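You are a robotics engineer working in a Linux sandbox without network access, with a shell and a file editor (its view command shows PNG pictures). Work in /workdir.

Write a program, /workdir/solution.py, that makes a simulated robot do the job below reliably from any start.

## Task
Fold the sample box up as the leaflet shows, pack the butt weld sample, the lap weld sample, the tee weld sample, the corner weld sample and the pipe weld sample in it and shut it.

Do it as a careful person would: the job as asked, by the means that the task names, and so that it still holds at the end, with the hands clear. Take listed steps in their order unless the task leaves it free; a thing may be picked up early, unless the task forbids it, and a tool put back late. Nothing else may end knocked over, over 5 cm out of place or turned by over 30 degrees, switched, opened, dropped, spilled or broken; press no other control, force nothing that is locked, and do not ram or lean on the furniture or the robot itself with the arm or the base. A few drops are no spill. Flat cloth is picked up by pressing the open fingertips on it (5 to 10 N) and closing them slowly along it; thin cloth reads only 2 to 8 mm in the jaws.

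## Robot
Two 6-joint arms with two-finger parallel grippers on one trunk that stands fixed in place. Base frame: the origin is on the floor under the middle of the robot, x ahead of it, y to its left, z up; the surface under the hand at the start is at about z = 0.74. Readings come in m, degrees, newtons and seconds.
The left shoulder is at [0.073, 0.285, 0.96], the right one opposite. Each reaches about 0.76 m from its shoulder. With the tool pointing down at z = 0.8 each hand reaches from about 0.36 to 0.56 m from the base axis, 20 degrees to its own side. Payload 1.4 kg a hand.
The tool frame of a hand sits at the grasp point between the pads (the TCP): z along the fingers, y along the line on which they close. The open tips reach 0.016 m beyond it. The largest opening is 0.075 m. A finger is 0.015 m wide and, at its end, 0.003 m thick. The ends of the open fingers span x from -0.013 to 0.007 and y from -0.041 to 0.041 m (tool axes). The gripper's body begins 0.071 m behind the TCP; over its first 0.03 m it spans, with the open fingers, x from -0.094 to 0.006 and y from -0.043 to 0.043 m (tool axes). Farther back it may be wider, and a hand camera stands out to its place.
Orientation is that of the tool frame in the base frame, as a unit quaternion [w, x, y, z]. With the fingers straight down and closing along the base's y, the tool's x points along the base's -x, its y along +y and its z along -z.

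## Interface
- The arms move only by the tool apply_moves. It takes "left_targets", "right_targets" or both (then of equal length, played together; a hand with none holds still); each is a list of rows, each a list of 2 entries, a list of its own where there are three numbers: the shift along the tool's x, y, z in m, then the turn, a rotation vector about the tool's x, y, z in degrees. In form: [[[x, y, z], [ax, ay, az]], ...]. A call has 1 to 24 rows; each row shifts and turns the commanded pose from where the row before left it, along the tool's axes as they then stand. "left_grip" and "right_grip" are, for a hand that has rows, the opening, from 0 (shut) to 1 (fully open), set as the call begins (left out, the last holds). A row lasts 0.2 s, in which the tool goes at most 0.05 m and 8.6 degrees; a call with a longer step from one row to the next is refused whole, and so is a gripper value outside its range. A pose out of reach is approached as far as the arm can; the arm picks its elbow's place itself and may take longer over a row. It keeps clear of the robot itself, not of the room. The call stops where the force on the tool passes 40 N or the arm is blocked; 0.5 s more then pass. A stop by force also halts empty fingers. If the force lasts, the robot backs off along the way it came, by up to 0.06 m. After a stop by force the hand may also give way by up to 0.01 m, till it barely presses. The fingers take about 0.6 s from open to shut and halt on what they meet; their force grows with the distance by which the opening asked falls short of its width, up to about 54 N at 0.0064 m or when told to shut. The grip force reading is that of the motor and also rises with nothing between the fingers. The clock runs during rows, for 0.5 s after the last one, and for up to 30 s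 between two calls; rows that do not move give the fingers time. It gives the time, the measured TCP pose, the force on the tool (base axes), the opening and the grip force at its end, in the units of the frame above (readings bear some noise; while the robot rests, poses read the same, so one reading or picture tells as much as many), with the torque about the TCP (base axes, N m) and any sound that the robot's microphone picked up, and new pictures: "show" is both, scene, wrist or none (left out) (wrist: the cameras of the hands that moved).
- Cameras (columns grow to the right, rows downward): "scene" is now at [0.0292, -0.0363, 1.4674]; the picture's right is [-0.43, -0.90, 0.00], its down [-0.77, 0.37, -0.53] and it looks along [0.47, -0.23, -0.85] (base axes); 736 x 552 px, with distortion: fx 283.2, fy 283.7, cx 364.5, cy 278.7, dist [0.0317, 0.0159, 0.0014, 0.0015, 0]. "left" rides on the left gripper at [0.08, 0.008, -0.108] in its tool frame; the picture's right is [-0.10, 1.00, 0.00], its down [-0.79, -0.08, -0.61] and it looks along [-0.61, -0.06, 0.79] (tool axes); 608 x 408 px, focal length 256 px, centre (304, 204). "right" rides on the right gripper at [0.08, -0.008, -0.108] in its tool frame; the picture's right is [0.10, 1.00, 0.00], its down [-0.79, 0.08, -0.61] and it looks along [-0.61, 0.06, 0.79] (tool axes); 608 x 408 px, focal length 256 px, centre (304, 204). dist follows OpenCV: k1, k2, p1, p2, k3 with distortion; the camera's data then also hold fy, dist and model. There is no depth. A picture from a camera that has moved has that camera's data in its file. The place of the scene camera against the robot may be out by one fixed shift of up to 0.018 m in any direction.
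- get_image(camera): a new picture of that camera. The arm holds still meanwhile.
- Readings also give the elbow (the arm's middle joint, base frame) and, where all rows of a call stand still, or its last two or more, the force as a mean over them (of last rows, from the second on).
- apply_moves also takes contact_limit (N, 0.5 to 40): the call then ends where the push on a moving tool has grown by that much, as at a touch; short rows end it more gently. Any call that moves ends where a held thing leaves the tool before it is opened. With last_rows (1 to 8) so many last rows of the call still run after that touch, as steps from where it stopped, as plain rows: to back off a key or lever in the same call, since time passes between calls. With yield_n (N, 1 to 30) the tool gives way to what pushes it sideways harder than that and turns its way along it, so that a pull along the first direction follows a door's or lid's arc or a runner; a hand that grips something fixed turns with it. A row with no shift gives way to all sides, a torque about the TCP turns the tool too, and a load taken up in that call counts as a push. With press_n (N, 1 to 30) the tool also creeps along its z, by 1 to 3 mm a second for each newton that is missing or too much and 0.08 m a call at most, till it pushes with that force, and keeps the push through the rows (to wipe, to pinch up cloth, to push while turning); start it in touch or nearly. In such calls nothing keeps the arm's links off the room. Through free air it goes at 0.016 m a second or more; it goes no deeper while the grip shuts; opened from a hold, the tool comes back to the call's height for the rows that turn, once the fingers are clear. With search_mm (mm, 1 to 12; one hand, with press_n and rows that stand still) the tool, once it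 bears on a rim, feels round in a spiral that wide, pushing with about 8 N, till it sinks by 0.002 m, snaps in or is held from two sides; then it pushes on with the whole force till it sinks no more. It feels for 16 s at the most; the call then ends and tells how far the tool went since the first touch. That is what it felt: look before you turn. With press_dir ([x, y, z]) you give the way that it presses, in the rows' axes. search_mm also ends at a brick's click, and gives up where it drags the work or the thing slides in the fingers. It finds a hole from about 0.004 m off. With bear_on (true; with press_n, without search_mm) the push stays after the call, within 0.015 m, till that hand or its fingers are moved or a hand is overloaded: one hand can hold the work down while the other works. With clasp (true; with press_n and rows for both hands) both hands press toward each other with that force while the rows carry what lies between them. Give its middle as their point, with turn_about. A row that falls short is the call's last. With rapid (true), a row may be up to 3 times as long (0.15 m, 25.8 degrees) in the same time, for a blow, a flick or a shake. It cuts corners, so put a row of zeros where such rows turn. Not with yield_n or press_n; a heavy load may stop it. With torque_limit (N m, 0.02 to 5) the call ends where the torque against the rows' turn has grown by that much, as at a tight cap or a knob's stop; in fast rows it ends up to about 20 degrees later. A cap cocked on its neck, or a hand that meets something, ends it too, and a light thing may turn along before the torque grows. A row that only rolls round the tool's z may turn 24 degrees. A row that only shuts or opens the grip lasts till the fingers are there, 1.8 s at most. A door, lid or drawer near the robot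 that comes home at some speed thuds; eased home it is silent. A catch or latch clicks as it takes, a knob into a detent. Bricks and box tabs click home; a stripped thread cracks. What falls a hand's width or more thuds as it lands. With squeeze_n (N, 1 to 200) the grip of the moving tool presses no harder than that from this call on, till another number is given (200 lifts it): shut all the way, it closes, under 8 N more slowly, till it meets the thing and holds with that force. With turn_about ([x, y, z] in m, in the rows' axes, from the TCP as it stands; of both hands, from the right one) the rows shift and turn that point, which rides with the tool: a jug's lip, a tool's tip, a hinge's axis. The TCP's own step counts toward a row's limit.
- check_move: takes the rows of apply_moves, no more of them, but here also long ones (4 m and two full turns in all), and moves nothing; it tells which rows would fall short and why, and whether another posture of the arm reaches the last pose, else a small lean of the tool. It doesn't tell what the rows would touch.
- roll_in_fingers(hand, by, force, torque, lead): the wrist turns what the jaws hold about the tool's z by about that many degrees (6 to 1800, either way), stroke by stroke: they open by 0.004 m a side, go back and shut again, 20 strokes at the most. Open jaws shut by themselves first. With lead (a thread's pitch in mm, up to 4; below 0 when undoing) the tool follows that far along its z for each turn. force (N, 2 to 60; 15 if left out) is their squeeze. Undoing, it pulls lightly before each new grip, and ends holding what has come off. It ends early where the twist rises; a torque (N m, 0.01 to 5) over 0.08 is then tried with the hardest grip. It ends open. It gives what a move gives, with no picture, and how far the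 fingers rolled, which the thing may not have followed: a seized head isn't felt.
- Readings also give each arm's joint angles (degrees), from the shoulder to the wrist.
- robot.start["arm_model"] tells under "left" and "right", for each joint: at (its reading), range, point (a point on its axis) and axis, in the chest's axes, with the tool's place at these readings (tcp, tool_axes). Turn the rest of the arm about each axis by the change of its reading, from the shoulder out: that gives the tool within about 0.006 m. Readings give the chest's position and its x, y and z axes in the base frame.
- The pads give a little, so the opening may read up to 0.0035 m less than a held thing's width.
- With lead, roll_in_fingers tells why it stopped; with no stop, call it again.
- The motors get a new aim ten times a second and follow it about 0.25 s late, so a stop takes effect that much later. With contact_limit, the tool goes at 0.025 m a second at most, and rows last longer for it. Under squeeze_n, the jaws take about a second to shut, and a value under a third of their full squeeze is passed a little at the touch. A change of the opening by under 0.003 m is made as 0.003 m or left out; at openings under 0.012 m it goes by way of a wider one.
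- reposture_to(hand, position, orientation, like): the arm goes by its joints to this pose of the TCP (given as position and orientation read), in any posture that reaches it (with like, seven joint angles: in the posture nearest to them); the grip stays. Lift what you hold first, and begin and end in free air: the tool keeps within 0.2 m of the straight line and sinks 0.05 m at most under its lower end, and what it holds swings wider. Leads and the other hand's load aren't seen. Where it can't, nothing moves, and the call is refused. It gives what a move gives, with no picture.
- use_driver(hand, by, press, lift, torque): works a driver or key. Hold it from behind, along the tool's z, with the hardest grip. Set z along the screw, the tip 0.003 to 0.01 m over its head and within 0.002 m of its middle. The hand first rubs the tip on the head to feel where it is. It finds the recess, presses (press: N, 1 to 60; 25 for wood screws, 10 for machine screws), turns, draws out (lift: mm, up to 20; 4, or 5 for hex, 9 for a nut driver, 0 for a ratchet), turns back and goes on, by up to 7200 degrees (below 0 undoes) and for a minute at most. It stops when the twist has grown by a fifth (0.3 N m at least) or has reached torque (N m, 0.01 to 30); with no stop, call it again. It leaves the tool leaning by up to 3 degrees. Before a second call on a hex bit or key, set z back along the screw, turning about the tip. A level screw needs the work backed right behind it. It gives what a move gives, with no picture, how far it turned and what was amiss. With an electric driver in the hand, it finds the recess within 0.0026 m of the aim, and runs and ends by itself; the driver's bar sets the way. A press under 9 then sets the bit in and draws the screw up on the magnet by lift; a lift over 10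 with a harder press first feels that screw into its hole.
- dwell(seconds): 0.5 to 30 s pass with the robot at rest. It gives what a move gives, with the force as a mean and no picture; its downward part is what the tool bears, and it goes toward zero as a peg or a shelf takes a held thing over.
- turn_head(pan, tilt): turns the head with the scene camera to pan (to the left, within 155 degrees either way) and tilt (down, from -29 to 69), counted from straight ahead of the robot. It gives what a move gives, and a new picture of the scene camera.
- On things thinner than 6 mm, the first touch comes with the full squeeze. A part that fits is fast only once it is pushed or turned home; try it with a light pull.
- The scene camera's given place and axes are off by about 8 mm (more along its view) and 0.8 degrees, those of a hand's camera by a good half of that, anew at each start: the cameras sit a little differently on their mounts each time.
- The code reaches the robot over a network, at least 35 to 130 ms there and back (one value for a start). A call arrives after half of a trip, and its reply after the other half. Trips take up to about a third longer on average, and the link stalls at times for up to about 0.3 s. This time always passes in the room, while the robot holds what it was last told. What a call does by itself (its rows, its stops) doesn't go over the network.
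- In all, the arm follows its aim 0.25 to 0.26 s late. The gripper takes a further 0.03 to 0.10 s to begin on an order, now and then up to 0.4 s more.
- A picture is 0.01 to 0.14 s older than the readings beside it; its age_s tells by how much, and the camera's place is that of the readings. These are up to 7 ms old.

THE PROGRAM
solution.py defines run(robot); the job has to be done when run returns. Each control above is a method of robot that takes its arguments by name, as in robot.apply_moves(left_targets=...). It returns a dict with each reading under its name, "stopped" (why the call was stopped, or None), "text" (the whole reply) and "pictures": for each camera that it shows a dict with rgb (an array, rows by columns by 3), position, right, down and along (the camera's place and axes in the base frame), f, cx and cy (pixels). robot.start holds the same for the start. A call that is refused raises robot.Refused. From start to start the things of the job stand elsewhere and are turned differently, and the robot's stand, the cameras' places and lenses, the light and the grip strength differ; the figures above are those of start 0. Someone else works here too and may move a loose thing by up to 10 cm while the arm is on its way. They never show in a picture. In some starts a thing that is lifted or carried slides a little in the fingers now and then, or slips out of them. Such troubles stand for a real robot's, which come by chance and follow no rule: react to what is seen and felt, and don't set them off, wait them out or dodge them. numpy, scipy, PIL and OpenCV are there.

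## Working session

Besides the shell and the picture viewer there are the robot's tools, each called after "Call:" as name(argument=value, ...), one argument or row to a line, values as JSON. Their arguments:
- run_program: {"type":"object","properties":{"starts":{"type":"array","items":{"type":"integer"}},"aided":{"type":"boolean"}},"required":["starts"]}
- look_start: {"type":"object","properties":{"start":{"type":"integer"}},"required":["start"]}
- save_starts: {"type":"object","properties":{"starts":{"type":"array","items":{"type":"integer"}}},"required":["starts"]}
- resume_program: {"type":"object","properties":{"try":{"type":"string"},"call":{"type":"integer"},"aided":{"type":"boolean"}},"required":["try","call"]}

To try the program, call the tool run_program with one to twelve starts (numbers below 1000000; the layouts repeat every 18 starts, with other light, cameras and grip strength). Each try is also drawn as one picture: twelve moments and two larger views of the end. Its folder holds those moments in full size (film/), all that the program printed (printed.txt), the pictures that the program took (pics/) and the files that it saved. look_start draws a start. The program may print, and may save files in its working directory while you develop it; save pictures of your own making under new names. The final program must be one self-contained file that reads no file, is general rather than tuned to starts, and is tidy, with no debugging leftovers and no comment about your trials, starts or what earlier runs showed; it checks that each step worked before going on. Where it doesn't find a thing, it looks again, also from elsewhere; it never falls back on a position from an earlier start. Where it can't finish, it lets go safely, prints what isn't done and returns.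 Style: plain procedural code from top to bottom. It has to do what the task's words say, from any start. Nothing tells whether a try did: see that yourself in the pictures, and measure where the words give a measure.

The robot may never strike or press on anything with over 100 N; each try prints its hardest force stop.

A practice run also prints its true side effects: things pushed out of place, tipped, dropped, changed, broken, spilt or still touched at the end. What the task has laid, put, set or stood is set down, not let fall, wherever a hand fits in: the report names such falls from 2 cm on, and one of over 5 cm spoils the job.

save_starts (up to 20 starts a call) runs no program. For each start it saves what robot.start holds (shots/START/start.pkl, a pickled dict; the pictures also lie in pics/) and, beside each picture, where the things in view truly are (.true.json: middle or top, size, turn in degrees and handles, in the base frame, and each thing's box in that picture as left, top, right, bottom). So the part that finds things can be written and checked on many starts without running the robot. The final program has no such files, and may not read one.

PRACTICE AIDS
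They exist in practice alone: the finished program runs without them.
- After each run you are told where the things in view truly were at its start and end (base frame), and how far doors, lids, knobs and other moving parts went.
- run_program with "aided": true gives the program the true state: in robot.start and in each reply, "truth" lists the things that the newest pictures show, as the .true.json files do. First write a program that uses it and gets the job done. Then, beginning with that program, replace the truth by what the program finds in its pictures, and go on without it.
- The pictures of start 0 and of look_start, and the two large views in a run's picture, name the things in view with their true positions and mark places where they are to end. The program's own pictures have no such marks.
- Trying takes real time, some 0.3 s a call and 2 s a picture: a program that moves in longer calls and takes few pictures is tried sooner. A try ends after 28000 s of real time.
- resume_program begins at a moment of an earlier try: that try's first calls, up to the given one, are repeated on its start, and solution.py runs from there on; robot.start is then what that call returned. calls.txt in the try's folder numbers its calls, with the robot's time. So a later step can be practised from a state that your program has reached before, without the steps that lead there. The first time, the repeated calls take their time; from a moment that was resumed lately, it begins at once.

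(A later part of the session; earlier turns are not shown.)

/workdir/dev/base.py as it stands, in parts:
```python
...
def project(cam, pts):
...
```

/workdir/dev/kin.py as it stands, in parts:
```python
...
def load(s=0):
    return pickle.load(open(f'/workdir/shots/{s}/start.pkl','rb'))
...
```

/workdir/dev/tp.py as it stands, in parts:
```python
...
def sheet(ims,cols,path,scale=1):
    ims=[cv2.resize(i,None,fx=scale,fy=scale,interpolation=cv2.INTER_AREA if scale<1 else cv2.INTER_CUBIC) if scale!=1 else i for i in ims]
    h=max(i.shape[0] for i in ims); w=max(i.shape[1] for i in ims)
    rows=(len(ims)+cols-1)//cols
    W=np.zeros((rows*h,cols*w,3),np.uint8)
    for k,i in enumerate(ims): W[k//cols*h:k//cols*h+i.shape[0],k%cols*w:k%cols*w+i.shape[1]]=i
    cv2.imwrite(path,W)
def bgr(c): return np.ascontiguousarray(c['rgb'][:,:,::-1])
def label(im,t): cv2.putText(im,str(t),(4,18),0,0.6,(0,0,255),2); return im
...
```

View /workdir/v/a.png

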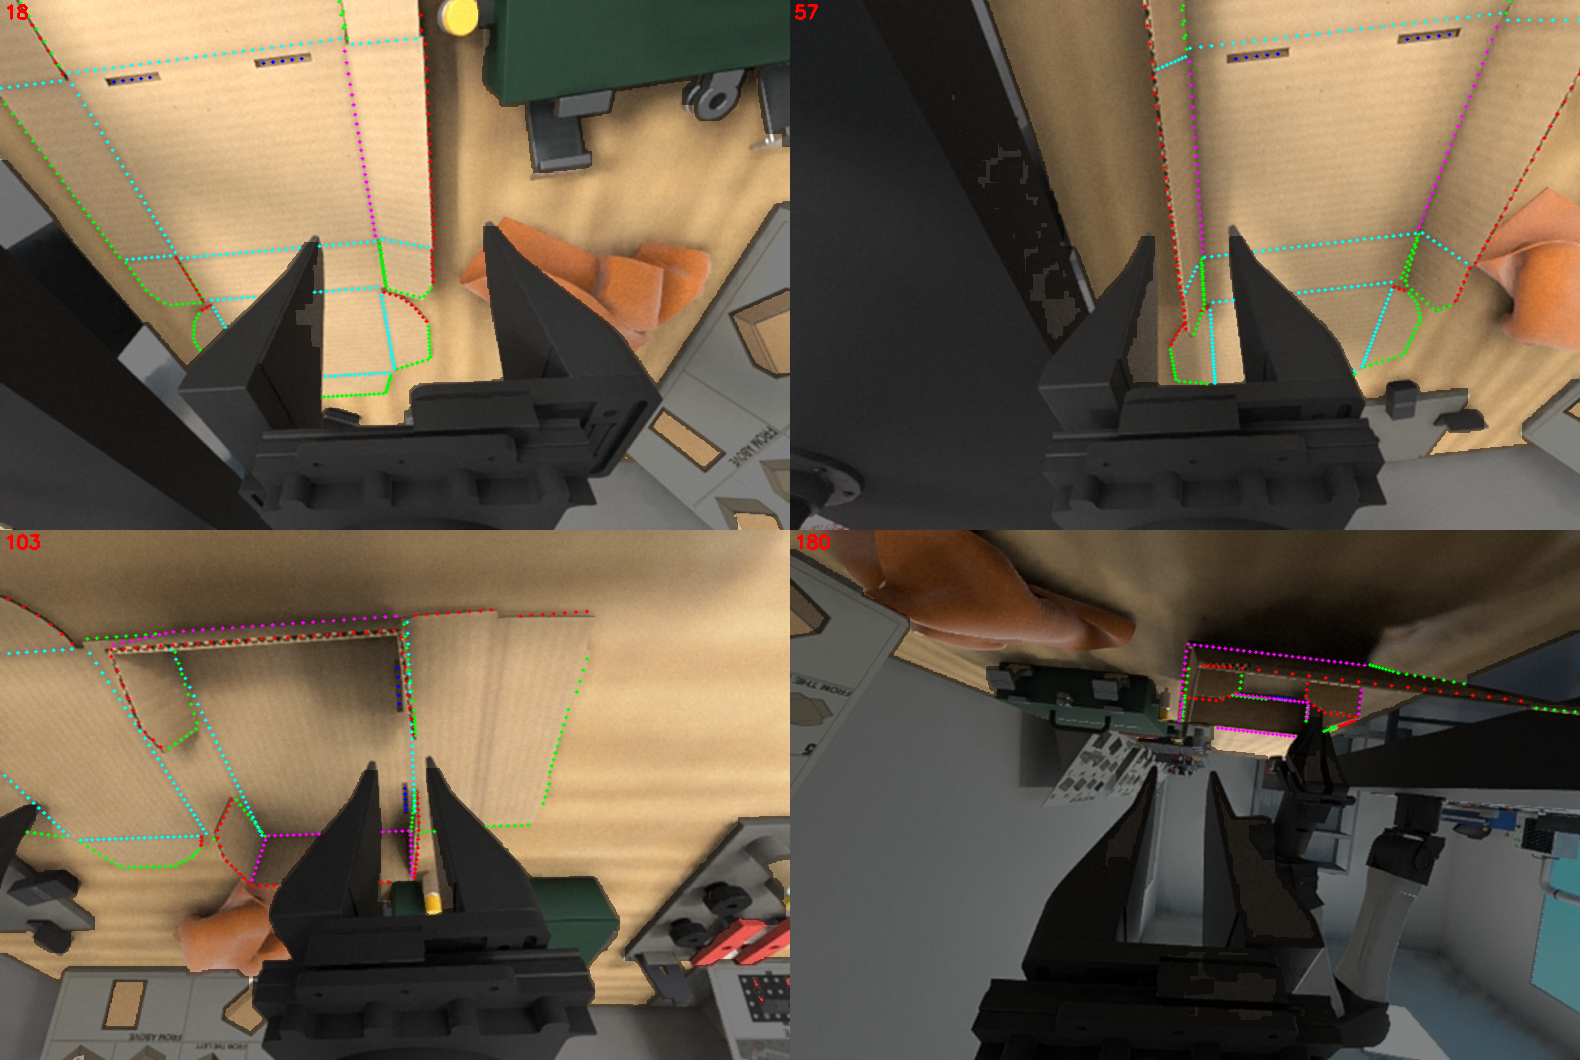

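```bash
cd /workdir/dev; ls ../shots | tr '\n' ' '; ls ../runs | tr '\n' ' '; python3 - <<'E'
import json,glob,numpy as np
for s in range(18):
    T={}
    for f in glob.glob(f'/workdir/shots/{s}/pics/*.true.json'):
        for t in json.load(open(f))['things']: T[t['name']]=t
    b=T.get('sample box')
    out=f"{s:2} box({b['centre'][0]:.2f},{b['centre'][1]:.2f},{b['yaw']%360-180:.0f})" if b else f'{s:2}'
    for n,t in sorted(T.items()):
        if 'weld' in n and 'goal' not in n: out+=f" {n[:3]}({t['centre'][0]:.2f},{t['centre'][1]:.2f},{1000*t['centre'][2]-740:.0f},t{t.get('tilt',0):.0f})"
    if 'locking pin' in T: out+=f" pin{T['locking pin']['centre'][:2]}"
    print(out)
print(T['locking pin']); print([t for n,t in T.items() if 'weld' in n][0]); print(sorted(set(T)))
E
```

```text
0 1 10 11 12 13 14 15 16 17 2 3 4 5 6 7 8 9 002_start0 003_start13 004_start5 005_start10 006_start1 007_start2 008_start1 009_start1 010_start0 010_start10 011_start1 012_start7 013_start7 014_start7 015_start7 016_start7 017_start9 018_start9 019_start9 020_start9 021_start9 022_start9 023_start9 024_start15 024_start9 025_start9 026_start9 027_start9 028_start9 029_start9 030_start9 031_start9 032_start9 033_start9 034_start9 035_start9 036_start9 037_start9 038_start9 039_start9 040_start9 041_start9 042_start9 043_start9 044_start9 045_start9 046_start9 047_start9 048_start9  0 box(0.34,-0.04,-25) but(0.72,-0.48,8,t0) cor(0.61,-0.42,12,t0) lap(0.33,-0.57,8,t0) pip(0.53,-0.52,22,t0) tee(0.30,-0.45,12,t0)
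 1 box(0.29,0.19,-10) but(0.60,-0.32,14,t16) cor(0.27,-0.31,12,t0) lap(0.34,-0.25,8,t0) pip(0.48,-0.15,12,t0) tee(0.57,-0.23,22,t0) pin[0.488, 0.225]
 2 box(0.32,0.05,-11) but(0.43,-0.42,14,t12) cor(0.44,-0.55,19,t17) lap(0.66,-0.43,13,t11) pip(0.39,-0.35,12,t0) tee(0.75,-0.47,12,t0)
 3 box(0.34,0.13,-2) but(0.52,-0.15,8,t0) cor(0.60,-0.38,19,t15) lap(0.40,-0.38,16,t16) pip(0.44,-0.12,15,t0) tee(0.64,-0.30,12,t0)
 4 box(0.28,0.08,-15) but(0.45,-0.24,8,t0) cor(0.34,-0.35,12,t0) lap(0.62,-0.31,8,t0) pip(0.60,-0.49,17,t21) tee(0.29,-0.43,12,t0)
 5 box(0.35,0.16,-1) but(0.64,-0.23,8,t0) cor(0.39,-0.38,19,t15) lap(0.55,-0.16,8,t0) pip(0.68,-0.31,12,t0) tee(0.33,-0.23,12,t0)
 6 box(0.33,0.15,-20) but(0.41,-0.19,14,t12) cor(0.63,-0.18,12,t0) lap(0.41,-0.36,18,t0) pip(0.66,-0.33,12,t0) tee(0.52,-0.23,22,t0)
 7 box(0.30,0.18,12) but(0.34,-0.37,8,t0) cor(0.47,-0.18,12,t0) lap(0.51,-0.35,18,t0) pip(0.69,-0.21,12,t0) tee(0.55,-0.15,12,t0)
 8 box(0.30,0.11,28) but(0.45,-0.38,18,t0) cor(0.64,-0.24,12,t0) lap(0.66,-0.41,8,t0) pip(0.54,-0.44,22,t0) tee(0.45,-0.25,12,t0)
 9 box(0.33,0.15,-2) but(0.49,-0.20,14,t14) cor(0.58,-0.27,22,t0) lap(0.46,-0.31,18,t0) pip(0.29,-0.29,12,t0) tee(0.31,-0.21,12,t0)
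10 box(0.32,-0.03,-7) but(0.62,-0.31,8,t0) cor(0.56,-0.42,22,t0) lap(0.49,-0.29,8,t0) pip(0.44,-0.49,17,t21) tee(0.46,-0.43,22,t0)
11 box(0.32,0.14,-7) but(0.41,-0.18,8,t0) cor(0.65,-0.23,12,t0) lap(0.28,-0.18,10,t5) pip(0.66,-0.32,12,t0) tee(0.33,-0.30,12,t0)
12 box(0.33,0.12,-1) but(0.46,-0.15,8,t0) cor(0.34,-0.20,14,t4) lap(0.62,-0.25,8,t0) pip(0.49,-0.41,18,t26) tee(0.53,-0.31,22,t0)
13 box(0.36,0.07,10) but(0.47,-0.17,11,t0) cor(0.51,-0.43,22,t0) lap(0.32,-0.25,10,t4) pip(0.61,-0.31,12,t0) tee(0.39,-0.35,18,t14)
14 box(0.36,0.14,15) but(0.29,-0.29,8,t0) cor(0.36,-0.19,14,t4) lap(0.29,-0.19,8,t0) pip(0.53,-0.29,22,t0) tee(0.67,-0.29,12,t0)
15 box(0.31,0.11,4) but(0.31,-0.40,8,t0) cor(0.48,-0.18,12,t0) lap(0.49,-0.37,18,t0) pip(0.36,-0.23,12,t0) tee(0.60,-0.19,12,t0)
16 box(0.29,0.10,2) but(0.50,-0.14,8,t0) cor(0.39,-0.31,18,t14) lap(0.27,-0.22,10,t4) pip(0.35,-0.18,15,t0) tee(0.56,-0.36,22,t0)
17 box(0.34,0.20,-13) but(0.45,-0.41,16,t18) cor(0.33,-0.21,12,t0) lap(0.46,-0.20,16,t16) pip(0.63,-0.20,12,t0) tee(0.73,-0.30,12,t0)Traceback (most recent call last):
  File "<stdin>", line 12, in <module>
KeyError: 'locking pin'
```

```bash
cd /workdir/dev; python3 - <<'E'
from tp import *
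import pickle
ims=[]
for s in range(18):
    c=pickle.load(open(f'/workdir/shots/{s}/start.pkl','rb'))['pictures']['scene']
    X,Y=np.meshgrid(np.arange(0.85,0.10,-0.0025),np.arange(0.35,-0.72,-0.0025),indexing='ij')
    px=project(c,np.stack([X,Y,0*X+0.745],-1)).reshape(*X.shape,2).astype(np.float32)
    ims.append(label(cv2.remap(bgr(c),px[...,0],px[...,1],cv2.INTER_CUBIC),s))
sheet(ims[:16],4,'/workdir/v/a.png')
E
```

```text
(no output)
```

View /workdir/v/a.png

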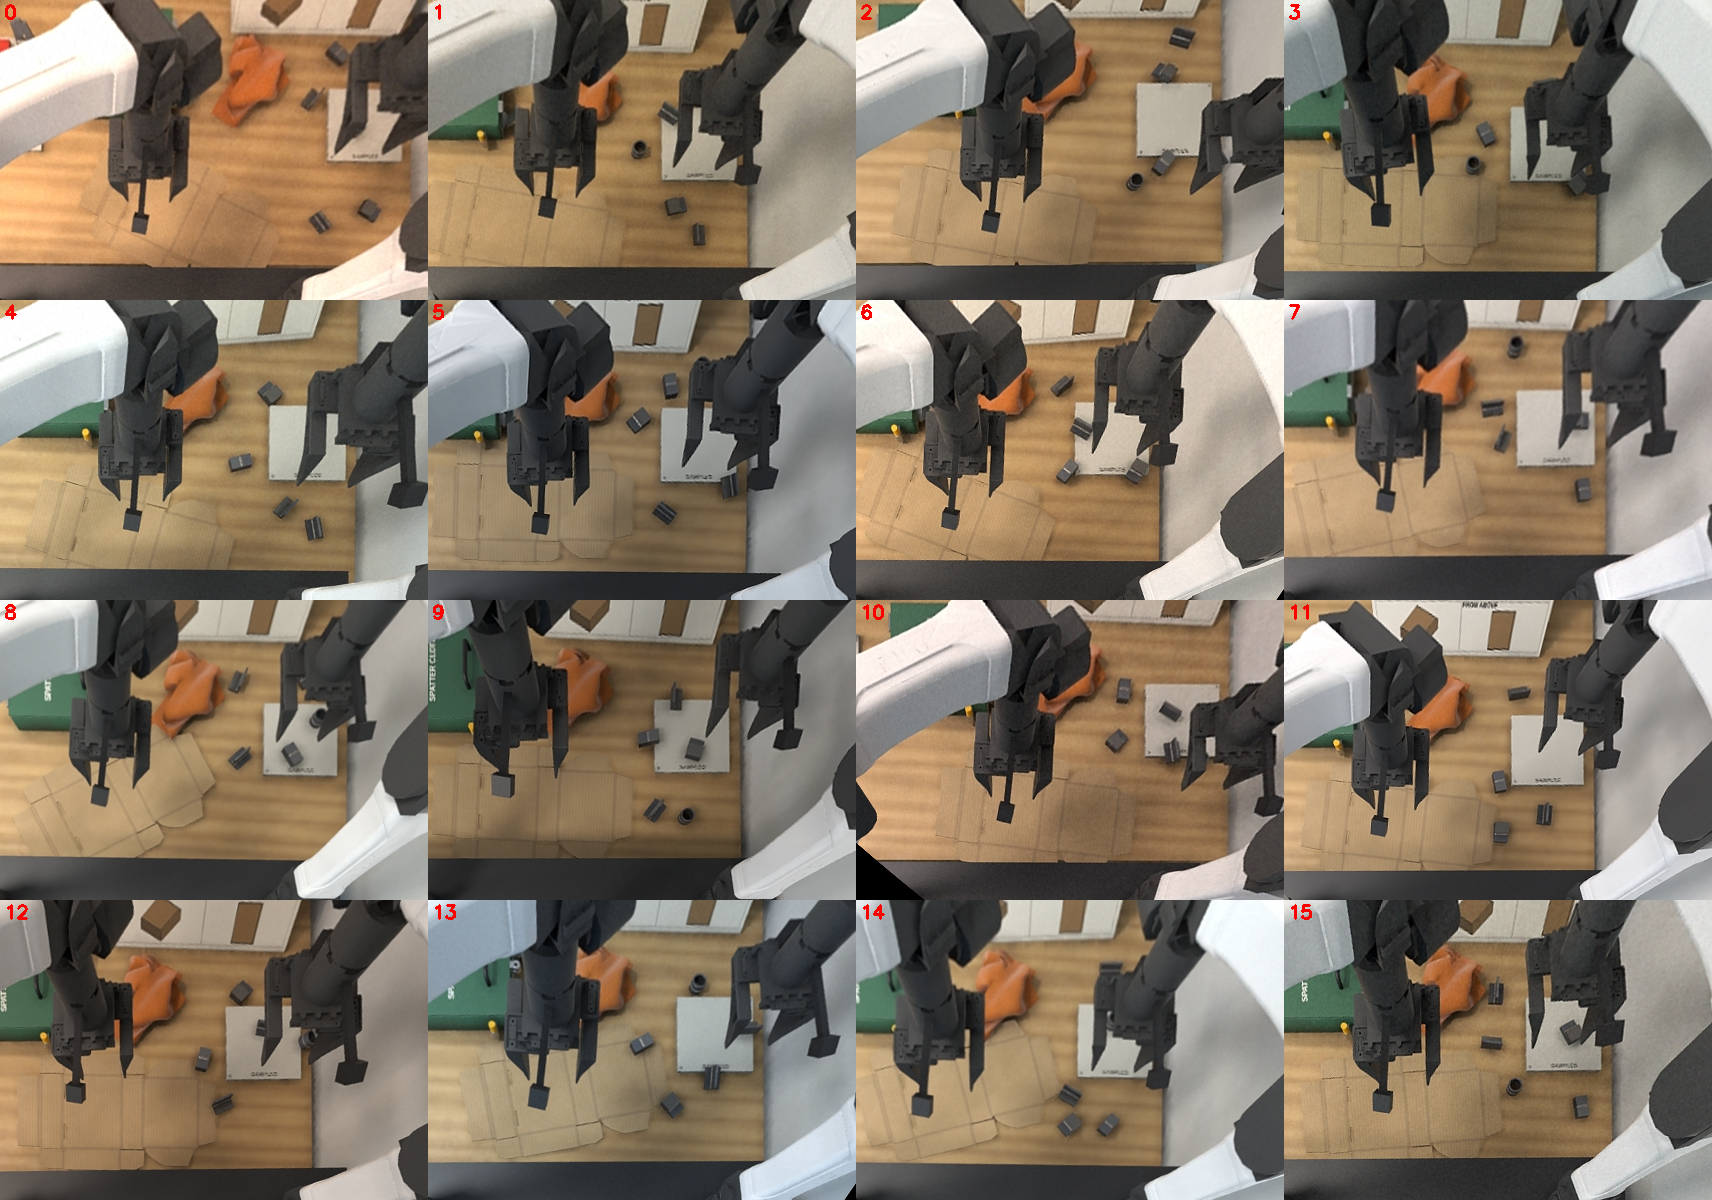

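```bash
cd /workdir/dev; ls -la; cat build.sh p.sh; cat base.py motion.py box.py
```

```text
total 256
drwxr-xr-x 3 agent agent  4096 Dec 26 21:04 .
drwxr-xr-x 8 agent agent  4096 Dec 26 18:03 ..
-rw-r--r-- 1 agent agent  2189 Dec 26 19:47 aid.py
-rw-r--r-- 1 agent agent  5418 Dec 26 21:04 base.py
-rw-r--r-- 1 agent agent  2665 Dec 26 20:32 box.py
-rwxr-xr-x 1 agent agent   215 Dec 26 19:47 build.sh
-rw-r--r-- 1 agent agent  5769 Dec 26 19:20 cal.pkl
-rw-r--r-- 1 agent agent  1847 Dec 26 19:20 cal.py
-rw-r--r-- 1 agent agent  7420 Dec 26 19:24 calib.py
-rw-r--r-- 1 agent agent  1222 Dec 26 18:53 dry.py
-rw-r--r-- 1 agent agent   893 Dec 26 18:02 e1.py
-rw-r--r-- 1 agent agent   355 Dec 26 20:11 e10.py
-rw-r--r-- 1 agent agent  1223 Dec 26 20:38 e11.py
-rw-r--r-- 1 agent agent  2869 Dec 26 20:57 e12.py
-rw-r--r-- 1 agent agent   868 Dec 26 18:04 e2.py
-rw-r--r-- 1 agent agent  1278 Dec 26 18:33 e3.py
-rw-r--r-- 1 agent agent  1233 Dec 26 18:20 e4.py
-rw-r--r-- 1 agent agent  2222 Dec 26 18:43 e5.py
-rw-r--r-- 1 agent agent  3075 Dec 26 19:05 e6.py
-rw-r--r-- 1 agent agent  1236 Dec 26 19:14 e7.py
-rw-r--r-- 1 agent agent   250 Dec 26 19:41 e8.py
-rw-r--r-- 1 agent agent  1010 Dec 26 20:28 e9.py
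-rw-r--r-- 1 agent agent   430 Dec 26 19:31 err9.py
-rw-r--r-- 1 agent agent   533 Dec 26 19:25 err_024_start15.pkl
-rw-r--r-- 1 agent agent   533 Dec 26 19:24 err_024_start9.pkl
-rw-r--r-- 1 agent agent  1475 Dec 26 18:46 f1.py
-rw-r--r-- 1 agent agent  4616 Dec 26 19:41 f2.py
-rw-r--r-- 1 agent agent  5452 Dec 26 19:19 flat.py
-rw-r--r-- 1 agent agent 12970 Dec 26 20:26 fold.py
-rw-r--r-- 1 agent agent   924 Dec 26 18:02 kin.py
-rw-r--r-- 1 agent agent  2783 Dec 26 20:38 lid.py
-rw-r--r-- 1 agent agent  1862 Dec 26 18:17 model.py
-rw-r--r-- 1 agent agent  5113 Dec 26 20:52 motion.py
drwxr-xr-x 2 agent agent  4096 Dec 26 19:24 old
-rwxr-xr-x 1 agent agent    96 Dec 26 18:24 p.sh
-rw-r--r-- 1 agent agent  1064 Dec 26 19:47 q.py
-rw-r--r-- 1 agent agent   979 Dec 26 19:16 rect.py
-rw-r--r-- 1 agent agent 11503 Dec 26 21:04 see.py
-rw-r--r-- 1 agent agent   788 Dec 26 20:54 shut.py
-rw-r--r-- 1 agent agent  1508 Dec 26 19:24 t.py
-rw-r--r-- 1 agent agent  1070 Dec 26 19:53 t1.py
-rw-r--r-- 1 agent agent   683 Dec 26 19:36 t2.py
-rw-r--r-- 1 agent agent   803 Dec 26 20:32 t3.py
-rw-r--r-- 1 agent agent   661 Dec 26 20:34 t4.py
-rw-r--r-- 1 agent agent  1297 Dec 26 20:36 t5.py
-rw-r--r-- 1 agent agent   762 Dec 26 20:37 t6.py
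-rw-r--r-- 1 agent agent   770 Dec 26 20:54 t7.py
-rw-r--r-- 1 agent agent  1793 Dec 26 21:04 t8.py
-rw-r--r-- 1 agent agent  1550 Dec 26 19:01 tape.py
-rw-r--r-- 1 agent agent  1363 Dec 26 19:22 tips.py
-rw-r--r-- 1 agent agent   887 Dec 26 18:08 top.py
-rw-r--r-- 1 agent agent  1307 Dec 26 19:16 tp.py
-rw-r--r-- 1 agent agent  1114 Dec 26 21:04 v.py
#!/bin/bash
# usage: [R="('020_start9', 14)"] ./build.sh parts...
cd /workdir/dev
cat base.py motion.py box.py "$@" > ../solution.py
echo -e "\n\nRESUME = ${R:-None}" >> ../solution.py
cat tape.py >> ../solution.py
#!/bin/bash
d=$(ls -d /workdir/runs/* | tail -1); head -${1:-200} $d/printed.txt  | cut -c1-260
import numpy as np
import cv2
from scipy.ndimage import gaussian_filter1d, map_coordinates, maximum_filter1d
from scipy.optimize import least_squares
from scipy.spatial.transform import Rotation as Rot

np.set_printoptions(precision=4, suppress=True, linewidth=200)
HANDS = ("left", "right")
S = {}
UP = np.array([0.0, 0.0, 1.0])
TABLE = 0.74
CARD = 0.0026


def unit(v):
    v = np.asarray(v, float)
    return v / np.linalg.norm(v)


def rot(axis, deg):
    return cv2.Rodrigues(unit(axis) * np.radians(deg))[0]


def sd(deg):
    return np.sin(np.radians(deg))


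def cd(deg):
    return np.cos(np.radians(deg))


def axes(z, x):
    z = unit(z)
    x = unit(np.asarray(x, float) - z * np.dot(x, z))
    return np.column_stack([x, np.cross(z, x), z])


def read_pose(r, hand):
    w, x, y, z = r[hand + "_orientation"]
    return np.array(r[hand + "_position"], float), Rot.from_quat([x, y, z, w]).as_matrix()


def joints_for(hand, p, R):
    """Joint angles (base, shoulder, elbow, pitch, yaw, roll) for a pose."""
    w = np.asarray(p) - 0.1663 * R[:, 2] - 0.044 * R[:, 0] - [0.06, 0.3 if hand == "left" else -0.3, 0.96]
    a = np.arctan2(w[1], w[0])
    M = rot(UP, -np.degrees(a)) @ R
    yaw = np.arcsin(np.clip(M[1, 2], -1, 1))
    pitch = np.arctan2(-M[2, 2], M[0, 2])
    if pitch < -np.pi / 2:
        pitch += 2 * np.pi
    N = (rot([0, 1, 0], np.degrees(pitch)) @ rot(UP, np.degrees(yaw))).T @ M
    roll = np.arctan2(N[1, 0], -N[2, 0])
    r = np.hypot(w[0], w[1]) - 0.02 - 0.074 * np.cos(pitch)
    h = w[2] + 0.074 * np.sin(pitch)
    l1, l2 = 0.264, np.hypot(0.245, 0.06)
    c = (r * r + h * h - l1 * l1 - l2 * l2) / (2 * l1 * l2)
    bend = np.arccos(np.clip(c, -1, 1))
    shoulder = np.arctan2(r, h) - np.arctan2(l2 * np.sin(bend), l1 + l2 * np.cos(bend))
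    elbow = bend + np.arctan2(0.06, 0.245)
    return np.degrees([a, shoulder, elbow, pitch - shoulder - elbow + np.pi / 2, yaw, roll])


def margin(hand, p, R):
    q = joints_for(hand, p, R)
    return min(118 - q[1], q[1] + 88, 175 - q[2], q[2] - 20, 88 - abs(q[3]), 88 - abs(q[4]), 118 - abs(q[5]))


def ray(cam, px):
    px = np.asarray(px, float).reshape(-1, 2)
    K = np.array([[cam["f"], 0, cam["cx"]], [0, cam.get("fy", cam["f"]), cam["cy"]], [0, 0, 1.0]])
    n = cv2.undistortPoints(px.reshape(-1, 1, 2), K, np.asarray(cam.get("dist", np.zeros(5)), float)).reshape(-1, 2)
    return n[:, :1] * cam["right"] + n[:, 1:] * cam["down"] + cam["along"]


def on_plane(cam, px, z):
    d = ray(cam, px)
    return cam["position"] + d * ((z - cam["position"][2]) / d[:, 2:])


def project(cam, pts):
    q = (np.asarray(pts, float).reshape(-1, 3) - cam["position"]) @ np.column_stack([cam["right"], cam["down"], cam["along"]])
    z = np.maximum(q[:, 2], 1e-3)
    x, y = q[:, 0] / z, q[:, 1] / z
    if "dist" in cam:
        k1, k2, p1, p2, k3 = cam["dist"]
        r2 = x * x + y * y
        g = 1 + r2 * (k1 + r2 * (k2 + r2 * k3))
        x, y = x * g + 2 * p1 * x * y + p2 * (r2 + 2 * x * x), y * g + p1 * (r2 + 2 * y * y) + 2 * p2 * x * y
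    return np.column_stack([cam["cx"] + cam["f"] * x, cam["cy"] + cam.get("fy", cam["f"]) * y])


def chain(hand, q):
    """Pose of the TCP and the 6 x 6 Jacobian (per radian) at these joint angles."""
    p, R = np.array([0.06, 0.3 if hand == "left" else -0.3, 0.96]), np.eye(3)
    steps = [([0, 0, 0], UP, q[0]), ([0.02, 0, 0], [0, 1, 0], q[1]), ([0, 0, 0.264], [0, 1, 0], q[2] - 90),
             ([0.245, 0, 0.06], [0, 1, 0], q[3]), ([0.074, 0, 0], UP, q[4]), ([0, 0, 0], [1, 0, 0], q[5])]
    joints = []
    for shift, axis, angle in steps:
        p = p + R @ shift
        joints.append((p, R @ axis))
        R = R @ rot(axis, angle)
    p = p + R @ [0.1663, 0, -0.044]
    origins, spins = np.array(joints).transpose(1, 0, 2)
    J = np.hstack([np.cross(spins, p - origins), spins]).T
    return p, R @ np.array([[0, 0, 1.0], [0, 1, 0], [-1, 0, 0]]), J


# An arm's errors: joint offsets (deg), sag (deg per N m), shift (m), camera shift (m), camera turn (deg).
ARM_SPREAD = np.array([1, 1, 1, 4, 4, 2, 0.01, 0.3, 0.3, 1.5, 1.5, 0.01] + [0.015] * 3 + [0.003] * 3 + [0.4] * 3)


def joint_errors(hand, q, errors):
    _, R, J = chain(hand, q)
    weight = -7.0 * UP
    load = J.T @ np.r_[weight, np.cross(R @ [-0.035, 0, -0.1], weight)] - [0, 2.4, 1.9, 0, 0, 0]
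    return errors[:6] + errors[6:12] * load


def true_pose(hand, reply=None, errors=None):
    errors = S["errors"][hand] if errors is None else errors
    q = joints_for(hand, *read_pose(reply or S["last"], hand))
    p, R, _ = chain(hand, q + joint_errors(hand, q, errors))
    return p + errors[12:15], R


def joints_to_read(hand, p, R):
    """What the joints read when the tool truly is at p, R."""
    q = joints_for(hand, p - S["errors"][hand][12:15], R)
    return q - joint_errors(hand, q, S["errors"][hand])


def camera_on(hand, picture, p, R, errors):
    side = 1 if hand == "left" else -1
    look = axes([-0.609, -0.06 * side, 0.791], [-0.098 * side, 0.995, 0])
    look = R @ cv2.Rodrigues(np.radians(errors[18:21]))[0] @ look
    place = p + R @ (np.array([0.08, 0.008 * side, -0.108]) + errors[15:18])
    return dict(picture, position=place, right=look[:, 0], down=look[:, 1], along=look[:, 2])


def hand_camera(hand, reply, errors=None):
    errors = S["errors"][hand] if errors is None else errors
    return camera_on(hand, reply["pictures"][hand], *true_pose(hand, reply, errors), errors)


STIFFNESS = np.array([1.4, 1.4, 1.4, 0.19, 0.19, 0.19])
STICTION = np.array([0.38, 1.08, 0.8, 0.6, 0.6, 0.58])
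TIP = np.array([0.0, 0.0, 0.016])
NO_FORCE = np.zeros(6)


def begin(robot):
    S["robot"] = robot
    S["last"] = robot.start
    S["errors"] = {hand: np.zeros(21) for hand in HANDS}
    S["opening"] = {hand: 0.075 for hand in HANDS}
    for key in ("cmd", "aim", "lead", "balance", "bias"):
        S[key] = {}
    for hand in HANDS:
        resync(hand)


def resync(hand):
    p, R = read_pose(S["last"], hand)
    S["cmd"][hand] = (p, R)
    S["aim"][hand] = (*true_pose(hand), NO_FORCE)
    S["balance"][hand] = joints_for(hand, p, R)
    S["lead"][hand] = np.zeros(6)
    S["bias"][hand] = np.zeros(6)


def full(pose):
    return np.asarray(pose[0], float), pose[1], np.asarray(pose[2], float) if len(pose) > 2 else NO_FORCE


def between(a, b, n):
    a, b = full(a), full(b)
    turn = Rot.from_matrix(a[1].T @ b[1]).as_rotvec()
    return [(a[0] + (b[0] - a[0]) * s, a[1] @ Rot.from_rotvec(turn * s).as_matrix(), a[2] + (b[2] - a[2]) * s)
            for s in np.arange(1, n + 1) / n]


def rows_needed(a, b, step, turn):
    angle = np.degrees(Rot.from_matrix(a[1].T @ b[1]).magnitude())
    return max(1, int(np.ceil(max(np.linalg.norm(b[0] - a[0]) / step, angle / turn))))


def body_overlap(p, R, opening):
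    """How far the hand has to move ahead to keep clear of the robot's own platform."""
    half = max(opening / 2 + 0.026, 0.047)
    corners = [[x, y * side, z] for side in (-1, 1) for x, y, z in (
        (0.006, opening / 2 + 0.026, -0.055), (-0.094, opening / 2 + 0.026, -0.055), (0.006, half, -0.075), (-0.094, half, -0.075),
        (0.006, 0.047, -0.095), (-0.094, 0.047, -0.095), (0.098, 0.024, -0.092), (0.006, opening / 2, 0.016))]
    x, _, z = (p + np.array(corners) @ R.T).T
    return max(0, np.where(z < 0.875, 0.15 + np.sqrt(np.maximum(0.015 ** 2 - np.maximum(z - 0.86, 0) ** 2, 0)) - x, 0).max())


def command_for(hand, p, R, force):
    """The pose to command so that the soft, sticky joints bring the tool to p, R, pushing with force at its tip."""
    q = joints_to_read(hand, p, R)
    J = chain(hand, q)[2]
    balance = q + J.T @ force / STIFFNESS + S["bias"][hand]
    S["lead"][hand] = np.clip(S["lead"][hand] + (balance - S["balance"][hand]) / 0.12, -1, 1)
    S["balance"][hand] = balance
    p, R, _ = chain(hand, balance + STICTION * S["lead"][hand])
    return p + [body_overlap(p, R, S["opening"][hand]), 0, 0], R


def play(tracks, grips=None, rest=2, **extra):
    """Play lists of aims, one per row, for one or both hands."""
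    poses = {h: [] for h in tracks}
    for h in tracks:
        S["opening"][h] = max(S["last"][h + "_width"], 0.075 * (grips or {}).get(h, 0))
    now = dict(S["cmd"])
    for k in range(max(len(t) for t in tracks.values())):
        to = {h: command_for(h, *t[min(k, len(t) - 1)]) for h, t in tracks.items()}
        n = max(rows_needed(now[h], to[h], 0.048, 8.4) for h in tracks)
        for h in tracks:
            poses[h] += between(now[h], to[h], n)
        now.update(to)
    for h in tracks:
        poses[h] += poses[h][-1:] * rest
        S["aim"][h] = tracks[h][-1]
    n = max(len(t) for t in poses.values())
    for first in range(0, n, 24):
        args = dict(extra)
        if first + 24 < n:
            args.pop("show", None)
        for hand, track in poses.items():
            rows = []
            for p, R, _ in track[first:first + 24]:
                p0, R0 = S["cmd"][hand]
                if margin(hand, p, R) < -3 and S["robot"].n >= len(S["robot"].old):
                    raise RuntimeError(f"out of reach {hand} {p} {joints_for(hand, p, R)}")
                rows.append([(R0.T @ (p - p0)).tolist(), np.degrees(Rot.from_matrix(R0.T @ R).as_rotvec()).tolist()])
                S["cmd"][hand] = (p, R)
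            args[hand + "_targets"] = rows
            if grips and hand in grips and first == 0:
                args[hand + "_grip"] = float(grips[hand])
        S["last"] = r = S["robot"].apply_moves(**args)
        S.setdefault("log", []).append((dict(S["cmd"]), dict(S["aim"]), {k: v for k, v in r.items() if k != "pictures"}))
        if r["stopped"] or "out of reach" in r["text"]:
            print("!!", r["stopped"], [l for l in r["text"].split("\n") if "out of reach" in l])
            for hand in tracks:
                resync(hand)
            break
    return r


def go(left=None, right=None, grips=None, step=0.035, turn=7.0, **extra):
    goals = {h: [g] if isinstance(g, tuple) else g for h, g in (("left", left), ("right", right)) if g is not None}
    tracks = {h: [] for h in goals}
    now = {h: S["aim"][h] for h in goals}
    for k in range(max(len(g) for g in goals.values())):
        to = {h: full(g[min(k, len(g) - 1)]) for h, g in goals.items()}
        n = max(max(rows_needed(now[h], to[h], step, turn), int(np.linalg.norm(to[h][2][:3] - now[h][2][:3]) / 3)) for h in goals)
        for h in goals:
            tracks[h] += between(now[h], to[h], n)
        now = to
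    return play(tracks, grips, **extra)


DOWN = axes([0, 0, -1], [-1, 0, 0])


# The blank's panels in mm: parent, a point on the crease, the way out from it, and the outline.
# u runs away from the robot, v from the lid to the front wall; the base's middle is the origin.
def oblong(u, v0, v1):
    return [(-u, v0), (u, v0), (u, v1), (-u, v1)]


PANELS = {
    "base": (None, (0, 0), (0, 1), oblong(91.4, -74, 74)),
    "front wall": ("base", (0, 74), (0, 1), oblong(92.2, 74, 127.1)),
    "wall top": ("front wall", (0, 127.1), (0, 1), oblong(88, 127.1, 134)),
    "inner wall": ("wall top", (0, 134), (0, 1), oblong(88, 134, 185.5)),
    "back wall": ("base", (0, -74), (0, -1), oblong(92.2, -127.1, -74)),
    "lid": ("back wall", (0, -127.1), (0, -1), oblong(87, -265.1, -127.1)),
    "flap": ("lid", (0, -265.1), (0, -1), [(-83, -265.1), (-70, -309.3), (70, -309.3), (83, -265.1)])}
for name, m in (("far", 1), ("near", -1)):
    PANELS[name + " side"] = ("base", (91.4 * m, 0), (m, 0), [(91.4 * m, -70.6), (144.8 * m, -70.6), (144.8 * m, 70.6), (91.4 * m, 70.6)])
    PANELS[name + " wing"] = ("lid", (87 * m, -212), (m, 0), [(u * m, v) for u, v in (
        (87, -134), (104, -142), (118, -158), (131.3, -184), (131.3, -243), (87, -260))])
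    for end, n in (("front", 1), ("back", -1)):
        PANELS[f"{name} {end} ear"] = (name + " side", (118 * m, 70.6 * n), (0, n), [(u * m, v * n) for u, v in (
            (94.6, 70.6), (142.8, 70.6), (142.8, 111), (132, 129.4), (94.6, 129.4))])


def crease(name):
    """A point on the panel's crease and the way out from it, on the flat blank."""
    return np.r_[np.array(PANELS[name][1]) / 1000, CARD / 2], np.r_[PANELS[name][2], 0.0]


def folded(name, angles):
    """Turn and shift that take points of the flat blank to where this panel stands at these crease angles."""
    if name == "base":
        return np.eye(3), np.zeros(3)
    R, t = folded(PANELS[name][0], angles)
    point, out = crease(name)
    turn = rot(np.cross(out, UP), angles.get(name, 0))
    return R @ turn, t + R @ (point - turn @ point)


def outline(name, angles):
    R, t = folded(name, angles)
    flat = np.array(PANELS[name][3]) / 1000
    return np.column_stack([flat, np.full(len(flat), CARD / 2)]) @ R.T + t


def at(tip, z, x, force=(0, 0, 0), point=TIP):
    """An aim for the tool from the place of its tip, its axes and its push, all in the box's frame."""
    origin, B = S["frame"]
    R, F = B @ axes(z, x), B @ np.asarray(force, float)
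    return origin + B @ np.asarray(tip, float) - R @ point, R, np.r_[F, np.cross(R @ point, F)]


def frame_of(place):
    """Origin and axes of the box's frame from its x, y and yaw."""
    return np.array([place[0], place[1], TABLE]), rot(UP, place[2])
```

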